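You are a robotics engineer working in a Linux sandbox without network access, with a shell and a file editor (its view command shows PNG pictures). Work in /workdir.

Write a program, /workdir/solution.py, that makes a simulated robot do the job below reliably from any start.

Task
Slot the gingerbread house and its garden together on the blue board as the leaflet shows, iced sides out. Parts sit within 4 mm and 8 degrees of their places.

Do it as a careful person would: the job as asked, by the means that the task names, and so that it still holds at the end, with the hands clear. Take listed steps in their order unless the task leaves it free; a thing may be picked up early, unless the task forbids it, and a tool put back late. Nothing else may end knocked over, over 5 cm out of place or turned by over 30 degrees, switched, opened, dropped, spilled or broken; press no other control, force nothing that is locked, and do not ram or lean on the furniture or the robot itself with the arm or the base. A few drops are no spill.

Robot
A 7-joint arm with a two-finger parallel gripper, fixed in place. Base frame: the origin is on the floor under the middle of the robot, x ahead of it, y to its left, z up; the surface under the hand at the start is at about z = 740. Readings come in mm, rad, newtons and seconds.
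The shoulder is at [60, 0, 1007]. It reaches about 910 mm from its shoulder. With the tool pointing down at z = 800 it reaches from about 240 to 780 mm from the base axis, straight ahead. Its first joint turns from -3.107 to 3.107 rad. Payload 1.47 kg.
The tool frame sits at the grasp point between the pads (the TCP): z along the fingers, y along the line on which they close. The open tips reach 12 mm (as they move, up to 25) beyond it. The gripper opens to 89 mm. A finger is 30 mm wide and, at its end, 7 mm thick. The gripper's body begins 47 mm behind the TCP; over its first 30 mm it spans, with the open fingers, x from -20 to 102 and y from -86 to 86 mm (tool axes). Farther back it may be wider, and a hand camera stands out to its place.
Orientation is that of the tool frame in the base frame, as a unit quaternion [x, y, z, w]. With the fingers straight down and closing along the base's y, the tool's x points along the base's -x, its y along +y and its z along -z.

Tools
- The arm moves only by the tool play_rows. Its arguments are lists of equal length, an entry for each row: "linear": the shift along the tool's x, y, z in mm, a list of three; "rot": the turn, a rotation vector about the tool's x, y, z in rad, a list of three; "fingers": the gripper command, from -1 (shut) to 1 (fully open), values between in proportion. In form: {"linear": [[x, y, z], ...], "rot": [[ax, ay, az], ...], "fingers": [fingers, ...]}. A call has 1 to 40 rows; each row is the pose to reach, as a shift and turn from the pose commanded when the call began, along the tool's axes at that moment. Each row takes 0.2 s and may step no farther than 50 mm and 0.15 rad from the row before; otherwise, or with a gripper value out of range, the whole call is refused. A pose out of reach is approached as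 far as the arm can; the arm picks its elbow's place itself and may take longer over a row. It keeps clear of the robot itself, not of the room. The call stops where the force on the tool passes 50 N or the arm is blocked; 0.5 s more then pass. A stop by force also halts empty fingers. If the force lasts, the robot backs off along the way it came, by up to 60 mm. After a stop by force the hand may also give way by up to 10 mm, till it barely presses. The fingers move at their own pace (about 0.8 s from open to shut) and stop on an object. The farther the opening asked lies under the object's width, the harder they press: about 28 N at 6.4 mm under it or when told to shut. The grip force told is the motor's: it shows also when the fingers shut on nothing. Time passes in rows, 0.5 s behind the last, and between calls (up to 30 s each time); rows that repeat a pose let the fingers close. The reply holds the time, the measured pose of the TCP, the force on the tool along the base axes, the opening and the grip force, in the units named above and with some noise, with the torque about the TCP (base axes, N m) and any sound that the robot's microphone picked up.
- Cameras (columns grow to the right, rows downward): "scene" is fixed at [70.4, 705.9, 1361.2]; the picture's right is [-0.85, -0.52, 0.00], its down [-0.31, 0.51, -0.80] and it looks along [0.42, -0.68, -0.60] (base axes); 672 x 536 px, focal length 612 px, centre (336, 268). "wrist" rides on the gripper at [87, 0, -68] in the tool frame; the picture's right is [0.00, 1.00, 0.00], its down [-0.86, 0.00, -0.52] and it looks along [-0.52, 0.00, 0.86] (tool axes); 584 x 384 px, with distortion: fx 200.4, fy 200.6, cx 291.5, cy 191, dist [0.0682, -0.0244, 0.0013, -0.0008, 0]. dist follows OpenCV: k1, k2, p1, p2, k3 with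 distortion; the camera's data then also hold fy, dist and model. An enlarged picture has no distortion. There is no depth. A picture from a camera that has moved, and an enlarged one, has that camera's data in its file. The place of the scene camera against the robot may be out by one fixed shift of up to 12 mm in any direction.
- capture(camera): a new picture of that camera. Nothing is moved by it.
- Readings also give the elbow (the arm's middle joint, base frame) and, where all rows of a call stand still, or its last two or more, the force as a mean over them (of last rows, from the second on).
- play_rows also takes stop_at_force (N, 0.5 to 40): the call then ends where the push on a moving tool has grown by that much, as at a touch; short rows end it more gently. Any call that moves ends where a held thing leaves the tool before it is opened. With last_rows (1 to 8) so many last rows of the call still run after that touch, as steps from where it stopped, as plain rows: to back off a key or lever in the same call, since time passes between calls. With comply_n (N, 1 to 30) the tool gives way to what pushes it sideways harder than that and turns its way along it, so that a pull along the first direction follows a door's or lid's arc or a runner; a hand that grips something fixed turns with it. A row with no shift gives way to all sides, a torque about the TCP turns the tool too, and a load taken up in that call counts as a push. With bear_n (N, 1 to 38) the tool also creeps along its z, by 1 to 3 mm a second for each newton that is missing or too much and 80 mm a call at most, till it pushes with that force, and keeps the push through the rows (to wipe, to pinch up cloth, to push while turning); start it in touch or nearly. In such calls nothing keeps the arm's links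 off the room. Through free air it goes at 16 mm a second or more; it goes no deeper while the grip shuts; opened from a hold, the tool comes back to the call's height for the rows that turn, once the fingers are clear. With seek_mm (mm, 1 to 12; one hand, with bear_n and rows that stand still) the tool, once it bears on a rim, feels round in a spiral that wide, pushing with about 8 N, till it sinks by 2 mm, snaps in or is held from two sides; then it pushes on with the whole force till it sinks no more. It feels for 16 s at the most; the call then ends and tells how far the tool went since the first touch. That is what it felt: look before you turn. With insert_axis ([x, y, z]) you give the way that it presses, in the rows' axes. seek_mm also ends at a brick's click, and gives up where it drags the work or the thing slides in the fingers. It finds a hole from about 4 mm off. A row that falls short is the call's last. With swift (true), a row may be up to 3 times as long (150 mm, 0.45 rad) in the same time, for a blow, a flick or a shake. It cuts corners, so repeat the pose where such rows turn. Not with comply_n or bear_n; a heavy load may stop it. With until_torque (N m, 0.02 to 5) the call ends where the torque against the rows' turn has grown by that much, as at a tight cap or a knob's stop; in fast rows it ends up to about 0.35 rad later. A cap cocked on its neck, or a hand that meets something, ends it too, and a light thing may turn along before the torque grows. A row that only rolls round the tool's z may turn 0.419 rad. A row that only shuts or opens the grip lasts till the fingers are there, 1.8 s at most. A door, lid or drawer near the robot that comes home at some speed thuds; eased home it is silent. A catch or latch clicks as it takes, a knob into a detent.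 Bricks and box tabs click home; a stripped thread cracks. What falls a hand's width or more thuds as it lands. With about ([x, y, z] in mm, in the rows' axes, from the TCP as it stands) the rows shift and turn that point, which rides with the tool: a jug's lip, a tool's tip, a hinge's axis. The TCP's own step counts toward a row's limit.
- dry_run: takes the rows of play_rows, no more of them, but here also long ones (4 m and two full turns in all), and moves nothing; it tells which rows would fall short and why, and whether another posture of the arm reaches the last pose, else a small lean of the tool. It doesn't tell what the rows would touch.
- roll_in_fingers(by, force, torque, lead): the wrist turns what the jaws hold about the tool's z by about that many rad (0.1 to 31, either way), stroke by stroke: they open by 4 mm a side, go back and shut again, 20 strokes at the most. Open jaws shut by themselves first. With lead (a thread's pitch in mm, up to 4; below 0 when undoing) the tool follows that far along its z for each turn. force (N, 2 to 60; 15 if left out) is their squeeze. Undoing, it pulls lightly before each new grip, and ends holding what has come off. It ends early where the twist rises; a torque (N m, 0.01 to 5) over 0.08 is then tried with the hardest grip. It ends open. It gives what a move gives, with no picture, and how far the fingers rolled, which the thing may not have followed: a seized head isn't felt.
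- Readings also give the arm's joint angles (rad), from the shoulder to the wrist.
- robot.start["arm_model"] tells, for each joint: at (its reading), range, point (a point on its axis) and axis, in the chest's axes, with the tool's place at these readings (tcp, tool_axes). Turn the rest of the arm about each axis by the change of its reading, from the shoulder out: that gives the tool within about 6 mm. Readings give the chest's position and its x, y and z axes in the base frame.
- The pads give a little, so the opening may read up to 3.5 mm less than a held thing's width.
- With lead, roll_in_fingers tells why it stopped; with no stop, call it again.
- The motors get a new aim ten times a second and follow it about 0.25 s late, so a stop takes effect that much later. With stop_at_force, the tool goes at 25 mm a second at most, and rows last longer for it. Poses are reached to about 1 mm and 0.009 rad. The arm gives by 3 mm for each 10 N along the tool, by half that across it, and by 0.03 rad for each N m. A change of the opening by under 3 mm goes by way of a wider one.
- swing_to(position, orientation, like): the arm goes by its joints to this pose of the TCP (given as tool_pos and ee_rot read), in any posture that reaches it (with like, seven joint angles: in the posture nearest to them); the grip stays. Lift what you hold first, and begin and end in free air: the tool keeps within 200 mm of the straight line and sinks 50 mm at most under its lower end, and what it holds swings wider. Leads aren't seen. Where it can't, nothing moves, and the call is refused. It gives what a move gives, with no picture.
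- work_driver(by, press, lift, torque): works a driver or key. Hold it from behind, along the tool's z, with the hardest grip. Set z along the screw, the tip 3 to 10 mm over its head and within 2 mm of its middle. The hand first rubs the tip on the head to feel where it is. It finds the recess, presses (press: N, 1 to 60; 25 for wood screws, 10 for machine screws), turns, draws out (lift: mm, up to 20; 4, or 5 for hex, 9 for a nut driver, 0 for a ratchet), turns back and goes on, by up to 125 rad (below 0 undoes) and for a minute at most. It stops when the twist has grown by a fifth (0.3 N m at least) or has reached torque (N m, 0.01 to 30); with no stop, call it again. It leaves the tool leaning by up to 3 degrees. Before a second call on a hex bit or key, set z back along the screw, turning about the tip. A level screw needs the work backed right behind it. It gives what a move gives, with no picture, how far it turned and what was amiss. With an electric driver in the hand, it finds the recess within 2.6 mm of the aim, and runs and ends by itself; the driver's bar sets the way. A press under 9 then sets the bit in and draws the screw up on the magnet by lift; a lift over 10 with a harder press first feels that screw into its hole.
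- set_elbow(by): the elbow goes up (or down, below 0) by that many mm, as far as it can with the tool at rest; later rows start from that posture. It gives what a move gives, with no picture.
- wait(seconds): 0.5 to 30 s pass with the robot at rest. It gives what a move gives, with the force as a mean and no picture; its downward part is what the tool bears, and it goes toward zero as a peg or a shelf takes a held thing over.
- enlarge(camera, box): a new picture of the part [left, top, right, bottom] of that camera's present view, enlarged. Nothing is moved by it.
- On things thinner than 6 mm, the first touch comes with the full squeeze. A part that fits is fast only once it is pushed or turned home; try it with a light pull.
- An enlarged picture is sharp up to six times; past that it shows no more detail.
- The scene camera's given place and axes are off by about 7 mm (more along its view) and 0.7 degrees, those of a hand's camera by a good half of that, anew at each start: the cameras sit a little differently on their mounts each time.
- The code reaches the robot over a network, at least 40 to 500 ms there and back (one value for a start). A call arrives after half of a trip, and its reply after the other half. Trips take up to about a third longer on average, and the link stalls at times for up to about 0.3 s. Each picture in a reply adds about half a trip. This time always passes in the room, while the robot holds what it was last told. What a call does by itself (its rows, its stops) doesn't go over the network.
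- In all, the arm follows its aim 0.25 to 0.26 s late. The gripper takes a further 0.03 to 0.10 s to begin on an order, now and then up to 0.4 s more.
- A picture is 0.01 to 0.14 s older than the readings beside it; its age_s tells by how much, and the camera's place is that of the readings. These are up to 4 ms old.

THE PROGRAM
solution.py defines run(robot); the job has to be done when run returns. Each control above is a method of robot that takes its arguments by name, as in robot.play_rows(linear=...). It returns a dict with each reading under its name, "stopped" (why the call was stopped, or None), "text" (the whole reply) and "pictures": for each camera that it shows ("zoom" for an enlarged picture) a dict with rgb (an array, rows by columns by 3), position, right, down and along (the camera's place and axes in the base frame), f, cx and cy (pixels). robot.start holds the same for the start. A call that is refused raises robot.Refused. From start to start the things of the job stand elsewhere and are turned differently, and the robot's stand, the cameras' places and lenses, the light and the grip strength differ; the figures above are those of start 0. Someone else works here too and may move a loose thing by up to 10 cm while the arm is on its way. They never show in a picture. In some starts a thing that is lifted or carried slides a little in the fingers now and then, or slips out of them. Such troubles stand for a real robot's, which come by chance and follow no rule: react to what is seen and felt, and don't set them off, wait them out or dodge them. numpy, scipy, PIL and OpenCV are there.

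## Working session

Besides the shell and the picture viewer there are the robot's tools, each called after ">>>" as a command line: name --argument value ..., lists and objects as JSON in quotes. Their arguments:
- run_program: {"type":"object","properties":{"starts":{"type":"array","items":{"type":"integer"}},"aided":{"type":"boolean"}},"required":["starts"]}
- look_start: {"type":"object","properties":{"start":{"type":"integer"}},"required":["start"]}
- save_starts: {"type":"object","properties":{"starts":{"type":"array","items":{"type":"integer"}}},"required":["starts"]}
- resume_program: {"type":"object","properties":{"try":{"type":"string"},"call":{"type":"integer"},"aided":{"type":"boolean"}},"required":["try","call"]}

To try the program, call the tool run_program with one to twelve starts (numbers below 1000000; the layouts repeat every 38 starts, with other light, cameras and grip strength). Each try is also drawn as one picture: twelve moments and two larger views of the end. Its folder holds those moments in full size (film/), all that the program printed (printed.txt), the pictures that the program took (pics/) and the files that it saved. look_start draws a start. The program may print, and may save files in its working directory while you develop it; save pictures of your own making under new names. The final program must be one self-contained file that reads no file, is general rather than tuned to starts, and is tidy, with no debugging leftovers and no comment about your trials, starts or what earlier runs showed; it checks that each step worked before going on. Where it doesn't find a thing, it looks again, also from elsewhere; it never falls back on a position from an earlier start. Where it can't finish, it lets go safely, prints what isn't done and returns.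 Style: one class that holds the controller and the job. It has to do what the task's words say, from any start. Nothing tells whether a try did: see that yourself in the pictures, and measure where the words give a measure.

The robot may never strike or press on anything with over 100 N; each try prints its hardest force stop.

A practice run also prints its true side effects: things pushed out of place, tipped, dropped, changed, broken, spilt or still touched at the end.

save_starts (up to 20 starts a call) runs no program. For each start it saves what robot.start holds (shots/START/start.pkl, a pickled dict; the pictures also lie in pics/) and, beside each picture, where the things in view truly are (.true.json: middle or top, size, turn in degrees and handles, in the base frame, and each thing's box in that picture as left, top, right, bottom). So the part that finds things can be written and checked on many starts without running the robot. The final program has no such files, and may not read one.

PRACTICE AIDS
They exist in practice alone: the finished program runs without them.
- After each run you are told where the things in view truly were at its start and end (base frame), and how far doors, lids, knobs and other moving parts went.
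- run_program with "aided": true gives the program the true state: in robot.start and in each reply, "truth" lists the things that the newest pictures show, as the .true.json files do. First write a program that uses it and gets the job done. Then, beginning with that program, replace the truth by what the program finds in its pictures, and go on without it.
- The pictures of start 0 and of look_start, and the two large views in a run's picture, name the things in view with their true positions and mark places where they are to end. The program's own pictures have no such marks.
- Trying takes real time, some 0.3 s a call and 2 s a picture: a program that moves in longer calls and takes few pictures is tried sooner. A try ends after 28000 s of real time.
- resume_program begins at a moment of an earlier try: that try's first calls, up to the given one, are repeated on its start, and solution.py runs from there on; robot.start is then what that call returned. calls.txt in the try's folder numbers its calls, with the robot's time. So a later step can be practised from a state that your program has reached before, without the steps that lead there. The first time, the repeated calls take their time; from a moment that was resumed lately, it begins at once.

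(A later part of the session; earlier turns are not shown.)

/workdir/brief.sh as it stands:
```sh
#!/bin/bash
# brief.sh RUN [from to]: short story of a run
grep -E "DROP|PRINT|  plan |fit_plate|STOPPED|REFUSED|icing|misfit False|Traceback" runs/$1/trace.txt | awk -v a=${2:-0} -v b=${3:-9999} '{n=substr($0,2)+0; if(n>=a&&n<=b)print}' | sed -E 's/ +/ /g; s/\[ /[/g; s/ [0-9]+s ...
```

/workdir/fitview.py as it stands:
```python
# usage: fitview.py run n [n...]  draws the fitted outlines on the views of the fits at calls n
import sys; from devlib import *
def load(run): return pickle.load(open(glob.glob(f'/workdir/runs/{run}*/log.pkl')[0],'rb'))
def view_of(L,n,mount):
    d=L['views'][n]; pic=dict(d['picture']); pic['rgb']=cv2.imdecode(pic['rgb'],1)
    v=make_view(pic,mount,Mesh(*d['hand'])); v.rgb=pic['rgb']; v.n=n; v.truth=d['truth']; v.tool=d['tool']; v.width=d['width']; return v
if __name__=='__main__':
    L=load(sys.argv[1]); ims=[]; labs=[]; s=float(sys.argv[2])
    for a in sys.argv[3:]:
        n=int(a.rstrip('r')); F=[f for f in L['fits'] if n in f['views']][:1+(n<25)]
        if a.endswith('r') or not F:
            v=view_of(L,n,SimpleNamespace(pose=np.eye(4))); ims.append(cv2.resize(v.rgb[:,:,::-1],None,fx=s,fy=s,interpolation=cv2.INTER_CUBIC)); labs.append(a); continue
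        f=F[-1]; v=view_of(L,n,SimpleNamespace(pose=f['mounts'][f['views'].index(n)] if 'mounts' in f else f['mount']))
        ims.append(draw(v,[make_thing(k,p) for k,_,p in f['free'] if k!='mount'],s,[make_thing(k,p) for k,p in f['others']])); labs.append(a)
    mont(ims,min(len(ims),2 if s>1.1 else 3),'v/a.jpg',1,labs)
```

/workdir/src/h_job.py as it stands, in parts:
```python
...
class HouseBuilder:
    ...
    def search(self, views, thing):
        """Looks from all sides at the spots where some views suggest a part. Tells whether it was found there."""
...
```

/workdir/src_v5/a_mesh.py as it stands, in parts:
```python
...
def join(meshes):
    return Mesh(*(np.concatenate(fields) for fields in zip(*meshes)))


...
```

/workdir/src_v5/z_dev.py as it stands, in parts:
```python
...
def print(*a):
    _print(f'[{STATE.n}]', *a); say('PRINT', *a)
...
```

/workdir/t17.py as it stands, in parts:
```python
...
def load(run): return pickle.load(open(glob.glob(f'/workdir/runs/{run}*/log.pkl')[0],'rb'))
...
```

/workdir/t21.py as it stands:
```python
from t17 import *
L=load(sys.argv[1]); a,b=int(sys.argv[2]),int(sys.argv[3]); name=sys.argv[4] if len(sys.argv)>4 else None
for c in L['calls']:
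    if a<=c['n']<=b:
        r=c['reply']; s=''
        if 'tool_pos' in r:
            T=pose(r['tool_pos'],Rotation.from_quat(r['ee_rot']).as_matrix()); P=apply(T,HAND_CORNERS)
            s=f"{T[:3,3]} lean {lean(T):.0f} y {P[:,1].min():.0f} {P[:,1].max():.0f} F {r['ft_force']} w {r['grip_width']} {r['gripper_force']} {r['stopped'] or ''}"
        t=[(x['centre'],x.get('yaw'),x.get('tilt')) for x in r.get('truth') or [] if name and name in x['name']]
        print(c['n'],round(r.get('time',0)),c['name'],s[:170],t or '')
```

>>> run_program --starts '[77,81,84]' --aided true

```text
start 77: the program ran to its end; ended at 1218 s after 629 calls; force stops 0; side effects: none; picture: runs/035_start77/film.png
truly, at the start (base frame, mm): house board middle [530.0, 8.0, 754.0], turned -99.0 degrees; gingerbread side wall middle [462.0, 245.0, 784.0], turned -90.0 degrees; gingerbread gable middle [579.0, 245.0, 800.0], turned -90.0 degrees; gingerbread roof panel middle [459.0, 457.0, 753.0], turned 40.0 degrees; striped lollipop middle [665.0, -384.0, 748.0], turned 26.0 degrees; gingerbread side wall middle [519.0, 245.0, 784.0], turned -90.0 degrees; gingerbread gable middle [640.0, 245.0, 800.0], turned -90.0 degrees; gingerbread roof panel middle [451.0, -457.0, 753.0], turned 96.0 degrees; striped lollipop middle [362.0, -176.0, 748.0], turned 38.0 degrees; chimney ridge middle [542.0, -267.0, 784.0], turned -95.0 degrees; biscuit door middle [489.0, -210.0, 775.0], turned -95.0 degrees; gingerbread fence middle [482.0, -292.0, 770.0], turned -95.0 degrees; short tree half middle [605.0, -232.0, 780.0], turned -95.0 degrees; tall tree half middle [598.0, -312.0, 792.0], turned -95.0 degrees; biscuit rack middle [552.0, 245.0, 751.0], turned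 -90.0 degrees
truly, at the end (base frame, mm): house board middle [530.0, 8.0, 754.0], turned -99.0 degrees; gingerbread side wall middle [563.0, 74.0, 786.0], turned 172.0 degrees; gingerbread gable middle [517.0, 40.0, 802.0], turned -99.0 degrees; gingerbread roof panel middle [564.0, 80.0, 840.0], turned 81.0 degrees; striped lollipop middle [461.0, 13.0, 786.0], turned 48.0 degrees; gingerbread side wall middle [550.0, -5.0, 786.0], turned -8.0 degrees; gingerbread gable middle [596.0, 29.0, 802.0], turned 81.0 degrees; gingerbread roof panel middle [549.0, -11.0, 840.0], turned 81.0 degrees; striped lollipop middle [475.0, 83.0, 786.0], turned 8.0 degrees; chimney ridge middle [558.0, 34.0, 866.0], turned -9.0 degrees; biscuit door middle [510.0, 41.0, 777.0], turned -99.0 degrees; gingerbread fence middle [453.0, -56.0, 772.0], turned -99.0 degrees; short tree half middle [551.0, -83.0, 782.0], turned 81.0 degrees; tall tree half middle [551.0, -83.0, 794.0], turned 171.0 degrees; biscuit rack middle [552.0, 245.0, 751.0], turned -90.0 degrees; leaflet middle [844.0, -35.0, 873.0], turned -96.0 degrees
[35] FAKE MOVE board 56 6
[39] Part 1: the board isn't where it was
[96] FAKE MOVE wall rack 73 14
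[99] Part 2: the wall isn't where it was
[185] FAKE MOVE board 41 -6
[189] Part 4: the board isn't where it was
[276] FAKE MOVE garden rack 49 -3
[279] Part 6: the ridge isn't where it was
[378] FAKE MOVE board 67 9
[382] Part 8: the board isn't where it was
[628] The house and its garden stand.

start 81: the program ran to its end; ended at 1423 s after 823 calls; force stops 0; side effects: gh roof1 was dropped, not set down; gh roof0 was dropped, not set down; picture: runs/035_start81/film.png
truly, at the start (base frame, mm): house board middle [477.0, -43.0, 754.0], turned 13.0 degrees; gingerbread side wall middle [442.0, 197.0, 784.0], turned -88.0 degrees; gingerbread gable middle [559.0, 200.0, 800.0], turned -88.0 degrees; gingerbread roof panel middle [647.0, 377.0, 753.0], turned -105.0 degrees; striped lollipop middle [643.0, -246.0, 748.0], turned -16.0 degrees; gingerbread side wall middle [499.0, 198.0, 784.0], turned -88.0 degrees; gingerbread gable middle [620.0, 202.0, 800.0], turned -88.0 degrees; gingerbread roof panel middle [521.0, -465.0, 753.0], turned 93.0 degrees; striped lollipop middle [633.0, -404.0, 748.0], turned 137.0 degrees; chimney ridge middle [477.0, -307.0, 784.0], turned -95.0 degrees; biscuit door middle [425.0, -249.0, 775.0], turned -95.0 degrees; gingerbread fence middle [418.0, -331.0, 770.0], turned -95.0 degrees; short tree half middle [541.0, -272.0, 780.0], turned -95.0 degrees; tall tree half middle [533.0, -352.0, 792.0], turned -95.0 degrees; biscuit rack middle [510.0, -310.0, 753.0], turned -95.0 degrees
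truly, at the end (base frame, mm): house board middle [477.0, -43.0, 754.0], turned 13.0 degrees; gingerbread side wall middle [404.0, -37.0, 786.0], turned -77.0 degrees; gingerbread gable middle [452.0, -66.0, 802.0], turned 13.0 degrees; gingerbread roof panel middle [397.0, -37.0, 840.0], turned -166.0 degrees; striped lollipop middle [427.0, -126.0, 786.0], turned 140.0 degrees; gingerbread side wall middle [482.0, -19.0, 786.0], turned 103.0 degrees; gingerbread gable middle [433.0, 11.0, 802.0], turned -166.0 degrees; gingerbread roof panel middle [487.0, -17.0, 840.0], turned 13.0 degrees; striped lollipop middle [498.0, -108.0, 786.0], turned 50.0 degrees; chimney ridge middle [442.0, -27.0, 866.0], turned 103.0 degrees; biscuit door middle [454.0, -76.0, 777.0], turned 13.0 degrees; gingerbread fence middle [566.0, -90.0, 772.0], turned 13.0 degrees; short tree half middle [552.0, 11.0, 782.0], turned -167.0 degrees; tall tree half middle [551.0, 10.0, 794.0], turned 103.0 degrees; biscuit rack middle [509.0, -310.0, 753.0], turned -95.0 degrees; biscuit rack middle [532.0, 200.0, 751.0], turned -88.0 degrees
[35] FAKE MOVE board 47 -9
[39] Part 1: the board isn't where it was
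[96] FAKE MOVE wall rack 32 -4
[99] Part 2: the wall isn't where it was
[185] FAKE MOVE board 75 2
[189] Part 4: the board isn't where it was
[273] FAKE MOVE garden rack 38 -11
[276] Part 6: the ridge isn't where it was
[342] Part 7: the roof slipped out of the fingers
[386] Part 7: the roof slipped out of the fingers
[526] FAKE MOVE board 96 -4
[530] Part 8: the board isn't where it was
[531] Part 8: the roof slipped out of the fingers
[726] Part 12: the lollipop isn't where it was
[823] The house and its garden stand.

start 84: the program ran to its end; ended at 1072 s after 647 calls; force stops 0; side effects: none; picture: runs/035_start84/film.png
truly, at the start (base frame, mm): house board middle [460.0, 22.0, 754.0], turned -14.0 degrees; gingerbread side wall middle [546.0, 249.0, 784.0], turned -89.0 degrees; gingerbread gable middle [663.0, 251.0, 800.0], turned -89.0 degrees; gingerbread roof panel middle [621.0, 446.0, 753.0], turned -114.0 degrees; striped lollipop middle [701.0, 121.0, 748.0], turned -111.0 degrees; gingerbread side wall middle [603.0, 250.0, 784.0], turned -89.0 degrees; gingerbread gable middle [724.0, 252.0, 800.0], turned -89.0 degrees; gingerbread roof panel middle [602.0, -442.0, 753.0], turned 110.0 degrees; striped lollipop middle [643.0, -187.0, 752.0], turned 123.0 degrees; chimney ridge middle [636.0, -270.0, 784.0], turned -87.0 degrees; biscuit door middle [576.0, -220.0, 775.0], turned -87.0 degrees; gingerbread fence middle [581.0, -303.0, 770.0], turned -87.0 degrees; short tree half middle [694.0, -227.0, 780.0], turned -87.0 degrees; tall tree half middle [698.0, -307.0, 792.0], turned -87.0 degrees; biscuit rack middle [669.0, -268.0, 753.0], turned -87.0 degrees
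truly, at the end (base frame, mm): house board middle [460.0, 22.0, 754.0], turned -14.0 degrees; gingerbread side wall middle [398.0, 62.0, 786.0], turned -104.0 degrees; gingerbread gable middle [427.0, 13.0, 802.0], turned -14.0 degrees; gingerbread roof panel middle [393.0, 64.0, 840.0], turned -15.0 degrees; striped lollipop middle [448.0, -45.0, 786.0], turned -149.0 degrees; gingerbread side wall middle [475.0, 42.0, 786.0], turned 76.0 degrees; gingerbread gable middle [447.0, 91.0, 802.0], turned 166.0 degrees; gingerbread roof panel middle [482.0, 41.0, 840.0], turned 166.0 degrees; striped lollipop middle [379.0, -27.0, 786.0], turned -160.0 degrees; chimney ridge middle [438.0, 53.0, 866.0], turned 75.0 degrees; gingerbread fence middle [517.0, -60.0, 772.0], turned -14.0 degrees; short tree half middle [551.0, 35.0, 782.0], turned 166.0 degrees; tall tree half middle [551.0, 35.0, 794.0], turned 75.0 degrees; biscuit rack middle [637.0, 250.0, 751.0], turned -89.0 degrees
[35] FAKE MOVE board 56 6
[39] Part 1: the board isn't where it was
[96] FAKE MOVE wall rack 73 14
[99] Part 2: the wall isn't where it was
[185] FAKE MOVE board 41 -6
[189] Part 4: the board isn't where it was
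[273] FAKE MOVE garden rack 49 -3
[276] Part 6: the ridge isn't where it was
[378] FAKE MOVE board 67 9
[382] Part 8: the board isn't where it was
[571] Part 12: the lollipop slipped out of the fingers
[647] The house and its garden stand.
```

```bash
cd /workdir; ./brief.sh 035_start81 320 680; grep -l "dropped" runs/*/*.txt 2>/dev/null | head; ls runs/035_start81
```

```text
[330] plan 2.1 to board w 21 open 33 back 0.0 at [-2. 1. 38.] lean 11 25
[342] swing_to STOPPED: the held thing left the tool | [376.7, -38.6, 981.2] [0.3, 0.2, -0.9] 0.0
[342] PRINT Part 7: the roof slipped out of the fingers
[370] fit_plate [336. -28. 768.92] sup 0.97 merit 472 truth-fit [-0.1 0.5 -0.7]
[376] plan 2.5 to board w 21 open 33 back 0.0 at [0. 0. 40.] lean 22 13
[386] swing_to STOPPED: the held thing left the tool | [352.3, -48.0, 983.7] [-0.3, 0.5, -0.2] 0.1
[386] PRINT Part 7: the roof slipped out of the fingers
[414] fit_plate [354. -10. 780.92] sup 0.95 merit 426 truth-fit [0. 0.7 0.3]
[420] plan 11.5 to [309. 383.] w 7 open 17 back 0.0 at [-36. -62. 4.] lean 40 32
[432] STOPPED: touch; the commanded pose now lies on the row's line, as far along as the tool got | [331.9, 352.9, 861.0] [-0.6, -0.2, 0.7] 6.6
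[472] fit_plate [324. 368. 768.92] sup 0.96 merit 548 truth-fit [0.2 -0. -0.5]
[481] plan 2.1 to board w 21 open 33 back 0.0 at [-3. 1. 38.] lean 12 24
[501] STOPPED: touch; the commanded pose now lies on the row's line, as far along as the tool got | [383.6, -39.9, 861.2] [0.0, -0.4, 0.0] 20.3
[518] plan 1.4 to board w 21 open 33 back 0.0 at [3. 1. 38.] lean 12 24
[526] PRINT FAKE MOVE board 96 -4
[530] PRINT Part 8: the board isn't where it was
[531] swing_to STOPPED: the held thing left the tool | [570.4, -340.3, 956.0] [-1.8, -1.1, 0.1] 0.1
[531] PRINT Part 8: the roof slipped out of the fingers
[578] fit_plate [594. -340. 774.92] sup 0.90 merit 478 truth-fit [0.8 0.4 -0.3]
[584] plan 1.2 to board w 21 open 33 back 0.0 at [0. -0. 40.] lean 5 18
[611] plan 0.0 to board w 7 open 21 back 0.0 at [-0. -0. 50.] lean 0 0
[638] plan 0.0 to board w 7 open 21 back 0.0 at [-0. -0. 89.] lean 0 0
[668] plan 4.5 to [305. 349.] w 5 open 12 back 0.0 at [-21. -0. -27.] lean 0 1
calls.txt
film
film.png
log.pkl
pics
printed.txt
solution.py
trace.txt
```

View /workdir/runs/035_start81/film.png

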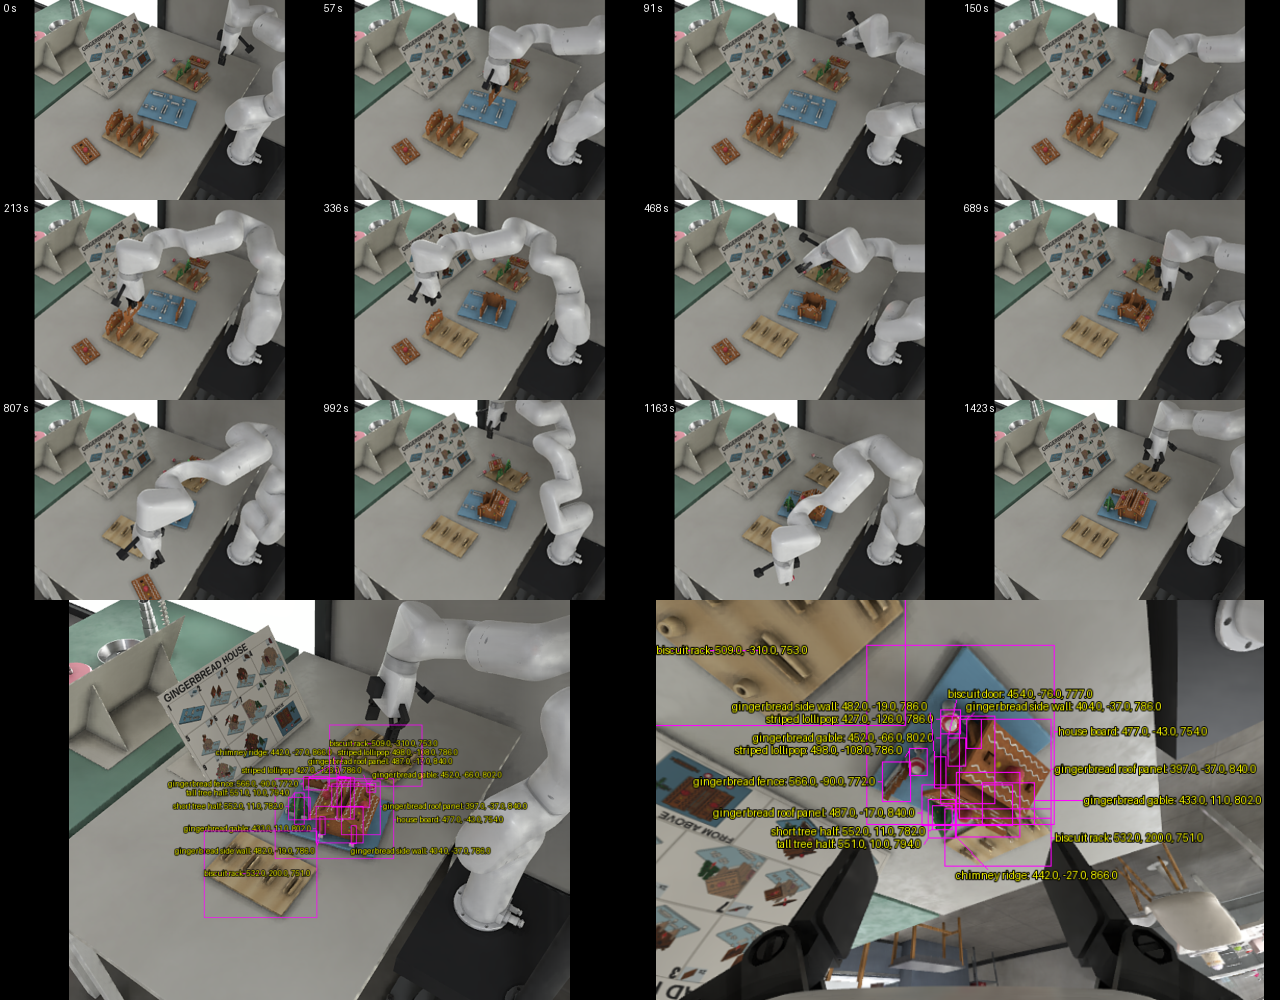

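```bash
cd /workdir; python t21.py 035_start81 334 343 roof; python t21.py 035_start81 381 387 roof;  python t21.py 035_start81 523 532 roof; sed -n '/^\[33[0-9]/,/^\[343/p' runs/035_start81/trace.txt | cut -c1-190 | head -50
```

```text
334 556 swing_to [649.1 379.2 960.4] lean 11 y 271 466 F [-0.4, -0.2, 0.0] w 88.7 0.0  [([647.0, 377.0, 753.0], -105.0, 0), ([521.0, -465.0, 753.0], 93.0, 0)]
335 558 play_rows [649.1 379.  959.9] lean 11 y 271 466 F [-1.0, -0.3, 0.7] w 33.1 0.1  [([647.0, 377.0, 753.0], -105.0, 0), ([521.0, -465.0, 753.0], 93.0, 0)]
336 560 play_rows [649.  377.9 838.7] lean 11 y 270 465 F [0.3, -1.2, 1.2] w 33.1 0.0  [([647.0, 377.0, 753.0], -105.0, 0), ([521.0, -465.0, 753.0], 93.0, 0)]
337 561 wait [648.9 378.  837.7] lean 11 y 270 465 F [-0.1, 1.0, -0.3] w 33.1 0.0  [([647.0, 377.0, 753.0], -105.0, 0), ([521.0, -465.0, 753.0], 93.0, 0)]
338 0 enlarge  [([647.0, 377.0, 753.0], -105.0, 0), ([521.0, -465.0, 753.0], 93.0, 0)]
339 565 play_rows [648.8 378.  777.6] lean 12 y 270 465 F [-0.2, 0.1, 0.1] w 33.1 0.1  [([647.0, 377.0, 753.0], -105.0, 0), ([521.0, -465.0, 753.0], 93.0, 0)]
340 567 play_rows [648.9 378.1 777.9] lean 12 y 270 465 F [0.7, -0.1, -0.3] w 20.2 28.0  [([647.0, 377.0, 753.0], -105.0, 0), ([521.0, -465.0, 753.0], 93.0, 0)]
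341 570 play_rows [647.5 379.5 960. ] lean 12 y 271 467 F [-0.4, 0.0, 0.8] w 20.2 28.2  [([646.0, 378.0, 935.0], -105.0, 0), ([521.0, -465.0, 753.0], 93.0, 0)]
342 574 swing_to [376.7 -38.6 981.2] lean 24 y -162 19 F [0.3, 0.2, -0.9] w 0.0 20.8 the held thing left the tool; the commanded pose is now the measured one [([317.0, -32.0, 762.0], 112.0, 8), ([521.0, -465.0, 753.0], 93.0, 0)]
343 576 play_rows [376.4 -38.4 981.1] lean 24 y -161 19 F [0.0, 0.3, -0.2] w 88.9 0.0  [([317.0, -32.0, 762.0], 112.0, 8), ([521.0, -465.0, 753.0], 93.0, 0)]
381 0 enlarge  [([317.0, -32.0, 762.0], 112.0, 8), ([521.0, -465.0, 753.0], 93.0, 0)]
382 645 play_rows [313.5 -32.8 789.4] lean 21 y -196 5 F [0.4, 0.5, 0.6] w 33.3 0.1  [([317.0, -32.0, 762.0], 112.0, 8), ([521.0, -465.0, 753.0], 93.0, 0)]
383 646 play_rows [313.5 -32.8 789.4] lean 21 y -196 5 F [0.4, 0.2, -0.4] w 19.9 27.9  [([317.0, -32.0, 762.0], 112.0, 8), ([521.0, -465.0, 753.0], 93.0, 0)]
384 649 play_rows [304.3 -33.6 969.9] lean 21 y -197 5 F [0.1, 0.6, -0.5] w 19.8 27.6  [([308.0, -33.0, 939.0], 113.0, 7), ([521.0, -465.0, 753.0], 93.0, 0)]
385 650 swing_to [336.  -47.2 997. ] lean 10 y -132 17 F [-0.6, -0.4, -0.6] w 19.8 28.2  [([353.0, -47.0, 969.0], 149.0, 30), ([521.0, -465.0, 753.0], 93.0, 0)]
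386 652 swing_to [352.3 -48.  983.7] lean 10 y -116 19 F [-0.3, 0.5, -0.2] w 0.1 20.8 the held thing left the tool; the commanded pose is now the measured one [([349.0, -10.0, 792.0], -179.0, 63), ([521.0, -465.0, 753.0], 93.0, 0)]
387 654 play_rows [352.1 -48.1 984.8] lean 10 y -117 19 F [0.4, -0.1, -0.3] w 89.2 0.1  [([348.0, -9.0, 792.0], -177.0, 62), ([521.0, -465.0, 753.0], 93.0, 0)]
523 0 enlarge  [([398.0, -37.0, 840.0], -167.0, 35), ([521.0, -465.0, 753.0], 93.0, 0)]
524 890 play_rows [ 521.9 -469.1  778.2] lean 12 y -512 -338 F [0.0, 0.2, -1.0] w 32.7 0.1  [([398.0, -37.0, 840.0], -167.0, 35), ([521.0, -465.0, 753.0], 93.0, 0)]
525 891 play_rows [ 522.1 -469.2  778.7] lean 12 y -512 -338 F [0.5, 0.4, -0.2] w 20.2 27.9  [([398.0, -37.0, 840.0], -167.0, 35), ([521.0, -465.0, 753.0], 93.0, 0)]
526 894 play_rows [ 522.8 -468.4  960.2] lean 12 y -512 -338 F [0.3, 0.9, -1.8] w 20.2 28.3  [([398.0, -37.0, 840.0], -167.0, 35), ([522.0, -465.0, 935.0], 93.0, 0)]
527 901 swing_to [493.6  78.3 972.7] lean 24 y 11 146 F [-0.6, -0.7, -0.9] w 20.2 28.0  [([398.0, -37.0, 840.0], -167.0, 35), ([477.0, 75.0, 954.0], -171.0, 35)]
528 902 wait [493.5  78.4 972.7] lean 24 y 10 146 F [-0.9, 1.2, 0.3] w 20.2 28.2  [([398.0, -37.0, 840.0], -167.0, 35), ([476.0, 75.0, 954.0], -171.0, 35)]
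529 0 enlarge  [([398.0, -37.0, 840.0], -167.0, 35), ([476.0, 75.0, 954.0], -171.0, 35)]
530 0 enlarge  [([398.0, -37.0, 840.0], -167.0, 35), ([476.0, 75.0, 954.0], -171.0, 35)]
531 910 swing_to [ 570.4 -340.3  956. ] lean 5 y -395 -230 F [-1.8, -1.1, 0.1] w 0.1 23.2 the held thing left the tool; the commanded pose is now the measured one [([398.0, -37.0, 840.0], -167.0, 35), ([611.0, -340.0, 777.0], 41.0, 21)]
532 912 play_rows [ 570.8 -339.3  956.2] lean 5 y -394 -229 F [0.1, 0.1, 0.6] w 88.9 0.1  [([398.0, -37.0, 840.0], -167.0, 35), ([611.0, -340.0, 777.0], 41.0, 21)]
[330   550s]        fit roof moved [-1.3   1.12 -2.66] [-0.3  -0.56  0.03] sup 0.96/0.96 truth-fit [0.3 0.6 0. ]
[330   550s]  plan_move roof
[330   550s]    plan 2.1 to board w 21 open 33 back 0.0 at [-2.  1. 38.] lean 11 25
[330   550s]  pick roof
[338   561s]       fit roof moved [0.09 0.03 0.23] [ 0.11  0.14 -0.06] sup 0.96/0.93 truth-fit [ 0.3  0.7 -0.2]
[339   565s]       follow {'stop_at_force': 5} True err [-0.06 -0.78 -0.48] F [-0.2, 0.1, 0.1] w 33.1 0.1
[340   567s]       follow {} True err [ 0.04 -0.68 -0.18] F [0.7, -0.1, -0.3] w 20.2 28.0
[341   570s]  slot_in 
[342   574s]       swing_to STOPPED: the held thing left the tool; the commanded pose is now the measured one | [376.7, -38.6, 981.2] [0.3, 0.2, -0.9] 0.0
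[342   574s]   !! slot_in RuntimeError('the roof slipped out of the fingers')
[342   574s]  !! do_step RuntimeError('the roof slipped out of the fingers')
[342   574s] PRINT Part 7: the roof slipped out of the fingers
[342   574s] track_down roof
[342   574s]  examine roof
[349   586s]       fit board moved [ 0.03 -0.16 -0.09] [0.   0.01 0.03] sup 0.89/0.91 at [476. -43. 753.]
[349   586s]       fit roof moved [ 0.07 -0.25 -4.11] [ 2.54 -1.41 -0.67] sup 0.18/0.17 truth-fit [-83.3   7.3 -75.8]
[358   596s]  search roof
[370   613s]       fit roof moved [1.33 2.69 0.88] [-0.66  3.71 -0.35] sup 0.97/0.96 truth-fit [-0.1  0.5 -0.7]
[370   613s]       fit roof moved [ 3.63  1.01 -1.22] [-1.36 -0.99 -5.74] sup 0.97/0.95 truth-fit [-0.   0.5 -0.7]
[370   613s]       fit roof moved [ 4.86  4.49 -0.02] [-0.75  2.96  6.14] sup 0.97/0.96 truth-fit [-0.1  0.5 -0.7]
[370   613s]       fit roof moved [ 3.43 -1.24 -5.18] [-4.01 -8.91  0.32] sup 0.97/0.95 truth-fit [-0.   0.5 -0.7]
[370   613s]       fit roof moved [-0.51  2.67  8.1 ] [-9.68  1.43 -1.11] sup 0.96/0.94 truth-fit [-2.8 -0.  18.1]
[370   613s]       fit roof moved [ 6.06 -2.7   0.58] [0.56 0.9  5.93] sup 0.97/0.95 truth-fit [-0.   0.5 -0.7]
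[370   613s]       fit roof moved [1.38 0.06 1.71] [ 0.75 -0.05 -0.62] sup 0.58/0.58 truth-fit [-13.4  -4.8  -2.6]
[370   613s]       fit roof moved [ 3.8  -0.42  7.66] [ 1.12 12.49 -2.03] sup 0.96/0.94 truth-fit [-2.8 -0.  18.1]
[370   613s]       fit roof moved [-0.94 -2.33  0.71] [-3.45  1.33 -1.81] sup 0.21/0.17 truth-fit [-12.2   1.9  -1.2]
[370   613s]       fit roof moved [ 0.65 -0.99 -1.45] [ 3.11 -2.55  4.98] sup 0.27/0.21 truth-fit [-2.5  4.6  0.3]
[370   613s]       fit roof moved [-0.  0. -0.] [0. 0. 0.] sup 0.97/0.96 truth-fit [-0.1  0.5 -0.7]
[370   613s]       fit roof moved [-0.04  0.13 -0.07] [ 1.07 -0.26  0.17] sup 0.21/0.18 truth-fit [-0.1  0.3 -0.6]
[370   613s]       fit roof moved [ 0.   -0.01  0.  ] [-0.01 -0.    0.01] sup 0.97/0.95 truth-fit [-0.   0.5 -0.7]
[370   613s]       fit roof moved [-0.01 -0.25 -0.08] [-1.57  0.24  0.4 ] sup 0.21/0.17 truth-fit [-0.1  0.4 -0.6]
[370   613s]       fit_plate [336.   -28.   768.92] sup 0.97 merit 472 truth-fit [-0.1  0.5 -0.7]
[370   613s]    found True [318.91 -32.13 749.83] normal [-0.14 -0.03  0.99] truth-fit [-0.1  0.5 -0.7]
[370   613s] do_step 6
[370   613s]  inspect roof
[370   613s]   examine roof
[376   627s]        fit roof moved [ 0.2  -0.06 -0.38] [ 0.37 -0.13  0.03] sup 0.97/0.98 truth-fit [-0.2  0.2 -0.3]
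[376   627s]  plan_move roof
[376   627s]    plan 2.5 to board w 21 open 33 back 0.0 at [ 0.  0. 40.] lean 22 13
[376   627s]  pick roof
[381   640s]       fit roof moved [ 0.   -0.01  0.02] [-0.06  0.23  0.02] sup 0.96/0.95 truth-fit [-0.1  0.2 -0.4]
[382   645s]       follow {'stop_at_force': 5} True err [ 0.17 -0.51  0.83] F [0.4, 0.5, 0.6] w 33.3 0.1
[383   646s]       follow {} True err [ 0.17 -0.51  0.83] F [0.4, 0.2, -0.4] w 19.9 27.9
[384   649s]  slot_in 
[386   652s]       swing_to STOPPED: the held thing left the tool; the commanded pose is now the measured one | [352.3, -48.0, 983.7] [-0.3, 0.5, -0.2] 0.1
[386   652s]   !! slot_in RuntimeError('the roof slipped out of the fingers')
[386   652s]  !! do_step RuntimeError('the roof slipped out of the fingers')
[386   652s] PRINT Part 7: the roof slipped out of the fingers
[386   652s] track_down roof
[386   652s]  examine roof
```

```bash
cd /workdir; sed -n '/^\[526/,/^\[532/p' runs/035_start81/trace.txt | cut -c1-170 | head -30; cat > t35.py <<'E'
import re,glob,collections
st=collections.defaultdict(list); n=collections.Counter()
for f in sorted(glob.glob('runs/0[2-9][0-9]_*/trace.txt')):
    kind=None; mode=None
    for l in open(f):
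        m=re.search(r'\] +pick (.*)$',l)
        if m: kind=m.group(1).strip(); n[kind]+=1
        m=re.search(r'\] +(line_up|sits|let_go)',l)
        if m: mode=m.group(1)
        m=re.search(r'slide (-?[\d.]+)',l)
        if m and mode=='line_up' and abs(float(m.group(1)))>1.8: st[kind].append(float(m.group(1)))
for k in st: print(k,n[k],sorted(st[k]))
E
python t35.py; python - <<'E'
import pickle
L=pickle.load(open('/workdir/runs/035_start81/log.pkl','rb'))
for c in L['calls']:
    if c['n'] in (342,386,531,432,433,434): print(c['n'], c['reply']['text'][:600].replace('\n',' | '))
E
```

```text
[526   894s]  PRINT FAKE MOVE board 96 -4
[526   894s]  slot_in 
[527   901s]   line_up board
[530   902s]        slide -0.4 truth-fit [-0.6  1.1  0.1]
[530   902s]        fit board moved [ 0.21 -0.03  0.  ] [-0.   -0.   -0.02] sup 0.10/0.17 at [450.  49. 753.]
[530   902s]        fit roof moved [ 0.1   0.16 -0.2 ] [-0.01 -0.08 -0.07] sup 0.84/0.76 truth-fit [-0.6  0.9  0.3]
[530   902s]        fit gable moved [ 0.3   0.37 -0.  ] [-0.29  0.25  0.27] sup 0.51/0.04 truth-fit [  9.5 -15.5  -0.5]
[530   902s]        fit gable moved [-0.03 -0.06 -0.  ] [ 0.12  0.01 -0.05] sup 0.01/0.00 truth-fit [ 22.3 -94.1  -0.3]
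[530   902s]        fit mount moved [-0.03  0.15 -0.06] [-0.01  0.   -0.  ] sup 0.00/0.00 
[530   902s]    !! line_up RuntimeError("the board isn't where it was")
[530   902s]   !! slot_in RuntimeError("the board isn't where it was")
[530   902s]  !! do_step RuntimeError("the board isn't where it was")
[530   902s] PRINT Part 8: the board isn't where it was
[530   902s] put_back 
[530   902s]  lay_down 
[531   910s]       swing_to STOPPED: the held thing left the tool; the commanded pose is now the measured one | [570.4, -340.3, 956.0] [-1.8, -1.1, 0.1] 0.1
[531   910s]       TEXT heard: thud
[531   910s]   !! lay_down RuntimeError('the roof slipped out of the fingers')
[531   910s]  !! put_back RuntimeError('the roof slipped out of the fingers')
[531   910s] PRINT Part 8: the roof slipped out of the fingers
[531   910s] track_down board
[531   910s]  examine_base board
[535   918s]       fit board moved [ 5.15 -3.03  0.05] [-0.    0.    1.95] sup 0.16/0.16 at [456.  46. 753.]
[544   928s]  locate board
[544   928s]    found (array([476.04, -43.62, 753.15]), np.float64(13.3))
[544   928s]  examine_base board
[547   932s]       fit board moved [ 0.36  0.05 -0.15] [ 0.   -0.   -0.07] sup 0.97/0.97 at [476. -43. 753.]
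[547   932s] track_down roof
[547   932s]  examine roof
[557   945s]       fit roof moved [-0.16 -0.51 -0.21] [ 0.23 -0.08  0.02] sup 0.00/0.00 truth-fit [ 90.3 125.9  24.1]
gable 157 [-2.5, -2.3, -2.3, -2.3, -2.3, -2.2, -2.1, -2.1, -2.1, -2.0, 2.2, 2.7, 4.1, 4.4, 4.4, 5.4, 5.5, 6.0, 9.8, 18.2, 27.7, 28.0]
wall 169 [-3.7, -2.4, -2.4, -2.1, -2.1, -2.0, -2.0, -1.9, -1.9, 2.0, 2.6, 3.3, 3.4, 3.9, 4.5, 6.5, 6.6, 7.1, 12.7, 13.7]
short tree 52 [-2.5, -2.3, -2.2, -2.1, -2.0, -2.0, -1.9, 1.9, 3.2]
tall tree 63 [-2.8, -2.7, -2.6, -2.3, -2.2, -2.1, -2.1, -1.9, 1.9, 2.1, 3.0, 6.5]
door 106 [-2.5, 2.0, 2.1, 2.4, 3.2, 3.3, 3.7, 3.8, 7.1, 8.6]
ridge 70 [-2.2, -2.0, -2.0, 8.5, 12.1, 29.7]
roof 150 [3.5, 3.7, 4.2, 5.4]
fence 44 [9.9]
lollipop 126 [-2.3]
342 time: 573.9 | tool_pos: [376.7, -38.6, 981.2] | ee_rot: [0.074, 0.975, 0.133, 0.164] | ft_force: [0.3, 0.2, -0.9] | torque: [0.03, 0.02, 0.03] | grip_width: 0.0 | gripper_force: 20.8 | joint angles: [-0.511, -0.782, 0.161, 2.728, 0.557, 1.012, 2.651] | elbow: [-83.8, 91.0, 1251.4] | chest position: [-0.0, -0.1, 1007.1] | chest axes: [[1.0, 0.0, -0.0001], [0.0, 1.0, 0.0002], [0.0001, -0.0002, 1.0]] | stopped: the held thing left the tool; the commanded pose is now the measured one
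386 time: 651.6 | tool_pos: [352.3, -48.0, 983.7] | ee_rot: [0.995, 0.06, 0.085, 0.0] | ft_force: [-0.3, 0.5, -0.2] | torque: [-0.03, 0.01, 0.0] | grip_width: 0.1 | gripper_force: 20.8 | joint angles: [-0.18, -0.78, -0.01, 2.681, 0.038, 1.075, -0.323] | elbow: [-106.8, 28.4, 1253.2] | chest position: [-0.0, 0.0, 1007.1] | chest axes: [[1.0, 0.0, -0.0001], [0.0, 1.0, 0.0001], [0.0001, -0.0001, 1.0]] | stopped: the held thing left the tool; the commanded pose is now the measured one
432 time: 745.5 | tool_pos: [331.9, 352.9, 861.0] | ee_rot: [0.961, -0.025, 0.097, -0.257] | ft_force: [-0.6, -0.2, 0.7] | torque: [-0.01, -0.01, 0.02] | grip_width: 6.6 | gripper_force: 27.2 | joint angles: [1.487, -0.08, -0.463, 2.637, 1.103, 0.058, -0.019] | elbow: [86.5, 20.6, 1303.6] | joints allow a turn about the tool's z of: [3.142, -4.887] | chest position: [-0.1, 0.0, 1007.1] | chest axes: [[1.0, 0.0, 0.0], [0.0, 1.0, 0.0], [0.0, 0.0, 1.0]] | stopped in row 17: the force on the tool changed by as much as was asked; the commanded pose now lies on the row's line, as far along as the tool got
433 time: 746.8 | tool_pos: [331.8, 352.9, 859.8] | ee_rot: [0.961, -0.025, 0.097, -0.257] | ft_force: [0.3, -0.1, -0.1] | mean force: [-0.07, -0.23, -0.09] | torque: [0.04, 0.03, 0.01] | grip_width: 16.9 | gripper_force: 0.1 | joint angles: [1.492, -0.075, -0.466, 2.634, 1.126, 0.058, -0.038] | elbow: [84.4, 22.2, 1305.2] | joints allow a turn about the tool's z of: [3.142, -4.887] | chest position: [-0.1, 0.0, 1007.1] | chest axes: [[1.0, 0.0, 0.0], [0.0, 1.0, 0.0], [0.0, 0.0, 1.0]]
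434 time: 749.2 | tool_pos: [332.7, 320.9, 957.2] | ee_rot: [0.961, -0.026, 0.098, -0.257] | ft_force: [-0.5, -0.3, -0.5] | torque: [0.0, 0.02, -0.04] | grip_width: 16.9 | gripper_force: 0.1 | joint angles: [0.942, -0.449, -0.11, 2.709, 0.375, 0.375, 0.567] | elbow: [18.9, -65.0, 1294.0] | joints allow a turn about the tool's z of: [2.967, -4.712] | chest position: [-0.1, 0.0, 1007.1] | chest axes: [[1.0, 0.0, 0.0], [0.0, 1.0, 0.0], [0.0, 0.0, 1.0]]
531 time: 910.2 | tool_pos: [570.4, -340.3, 956.0] | ee_rot: [0.905, 0.422, -0.034, 0.031] | ft_force: [-1.8, -1.1, 0.1] | torque: [0.1, -0.12, 0.02] | grip_width: 0.1 | gripper_force: 23.2 | joint angles: [-0.436, 0.496, -0.159, 1.415, -0.017, 1.218, -1.442] | elbow: [220.5, -86.0, 1240.4] | chest position: [-0.2, -0.2, 1007.1] | chest axes: [[1.0, -0.0002, 0.0001], [0.0002, 1.0, 0.0001], [-0.0001, -0.0001, 1.0]] | heard: thud | stopped: the held thing left the tool; the commanded pose is now the measured one
```

```bash
cd /workdir; python fitview.py 035_start81 1.4 327r 338r 529r 530r; cat > t36.py <<'E'
import re,glob,collections
for f in sorted(glob.glob('runs/03[0-9]_*/trace.txt')):
    kind=None; mode=None; ev=[]; F=None; last=0
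    for l in open(f):
        m=re.search(r'\] +pick (.*)$',l)
        if m: kind=m.group(1).strip(); last=0
        m=re.search(r'\] +(line_up|sits|let_go)',l)
        if m: mode=m.group(1)
        m=re.search(r'slide (-?[\d.]+)',l)
        if m and mode=='line_up' and float(m.group(1))>2.9: ev.append(f'{kind}:{m.group(1)}')
        if 'DROP' in l: ev.append('DELIB')
        if 'PRINT' in l and 'slipped' in l: ev.append(kind.upper())
    if ev: print(f[5:-10],' '.join(ev))
E
python t36.py
```

```text
030_start20 DELIB GABLE DELIB ROOF DELIB ROOF DELIB SHORT TREE DELIB FENCE
030_start21 wall:3.9 DELIB WALL wall:3.3 DELIB GABLE DELIB GABLE gable:5.4 DELIB RIDGE DELIB ROOF
030_start22 DELIB WALL DELIB GABLE DELIB DOOR DELIB RIDGE DELIB ROOF DELIB LOLLIPOP DELIB FENCE
030_start23 DELIB WALL DELIB GABLE DELIB RIDGE DELIB LOLLIPOP DELIB LOLLIPOP
031_start24 DELIB WALL
031_start25 wall:13.7 wall:6.6 WALL wall:4.5 DELIB DOOR door:3.7 DELIB RIDGE DELIB ROOF DELIB SHORT TREE DELIB TALL TREE DELIB LOLLIPOP
031_start26 DELIB WALL DELIB ROOF ROOF roof:4.2 DELIB LOLLIPOP DELIB LOLLIPOP
031_start27 wall:7.1 DELIB GABLE DELIB DOOR DELIB RIDGE DELIB ROOF DELIB ROOF short tree:3.2 DELIB TALL TREE DELIB LOLLIPOP DELIB FENCE
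031_start28 DELIB ROOF DELIB ROOF DELIB TALL TREE DELIB LOLLIPOP DELIB FENCE
031_start29 WALL WALL GABLE DELIB DOOR DELIB RIDGE RIDGE RIDGE DELIB ROOF
032_start30 gable:18.2
032_start33 WALL roof:3.7
032_start34 door:8.6 ridge:8.5 ROOF ROOF fence:9.9
033_start46 GABLE GABLE
033_start67 WALL door:7.1
034_start78 wall:12.7 GABLE roof:5.4 TALL TREE
034_start82 gable:4.1 gable:4.4
034_start85 door:3.8 ridge:12.1 ROOF ROOF
034_start87 wall:3.4 WALL GABLE ridge:29.7 tall tree:6.5
035_start81 gable:5.5 ROOF ROOF ROOF
035_start84 wall:6.5 roof:3.5 LOLLIPOP
```

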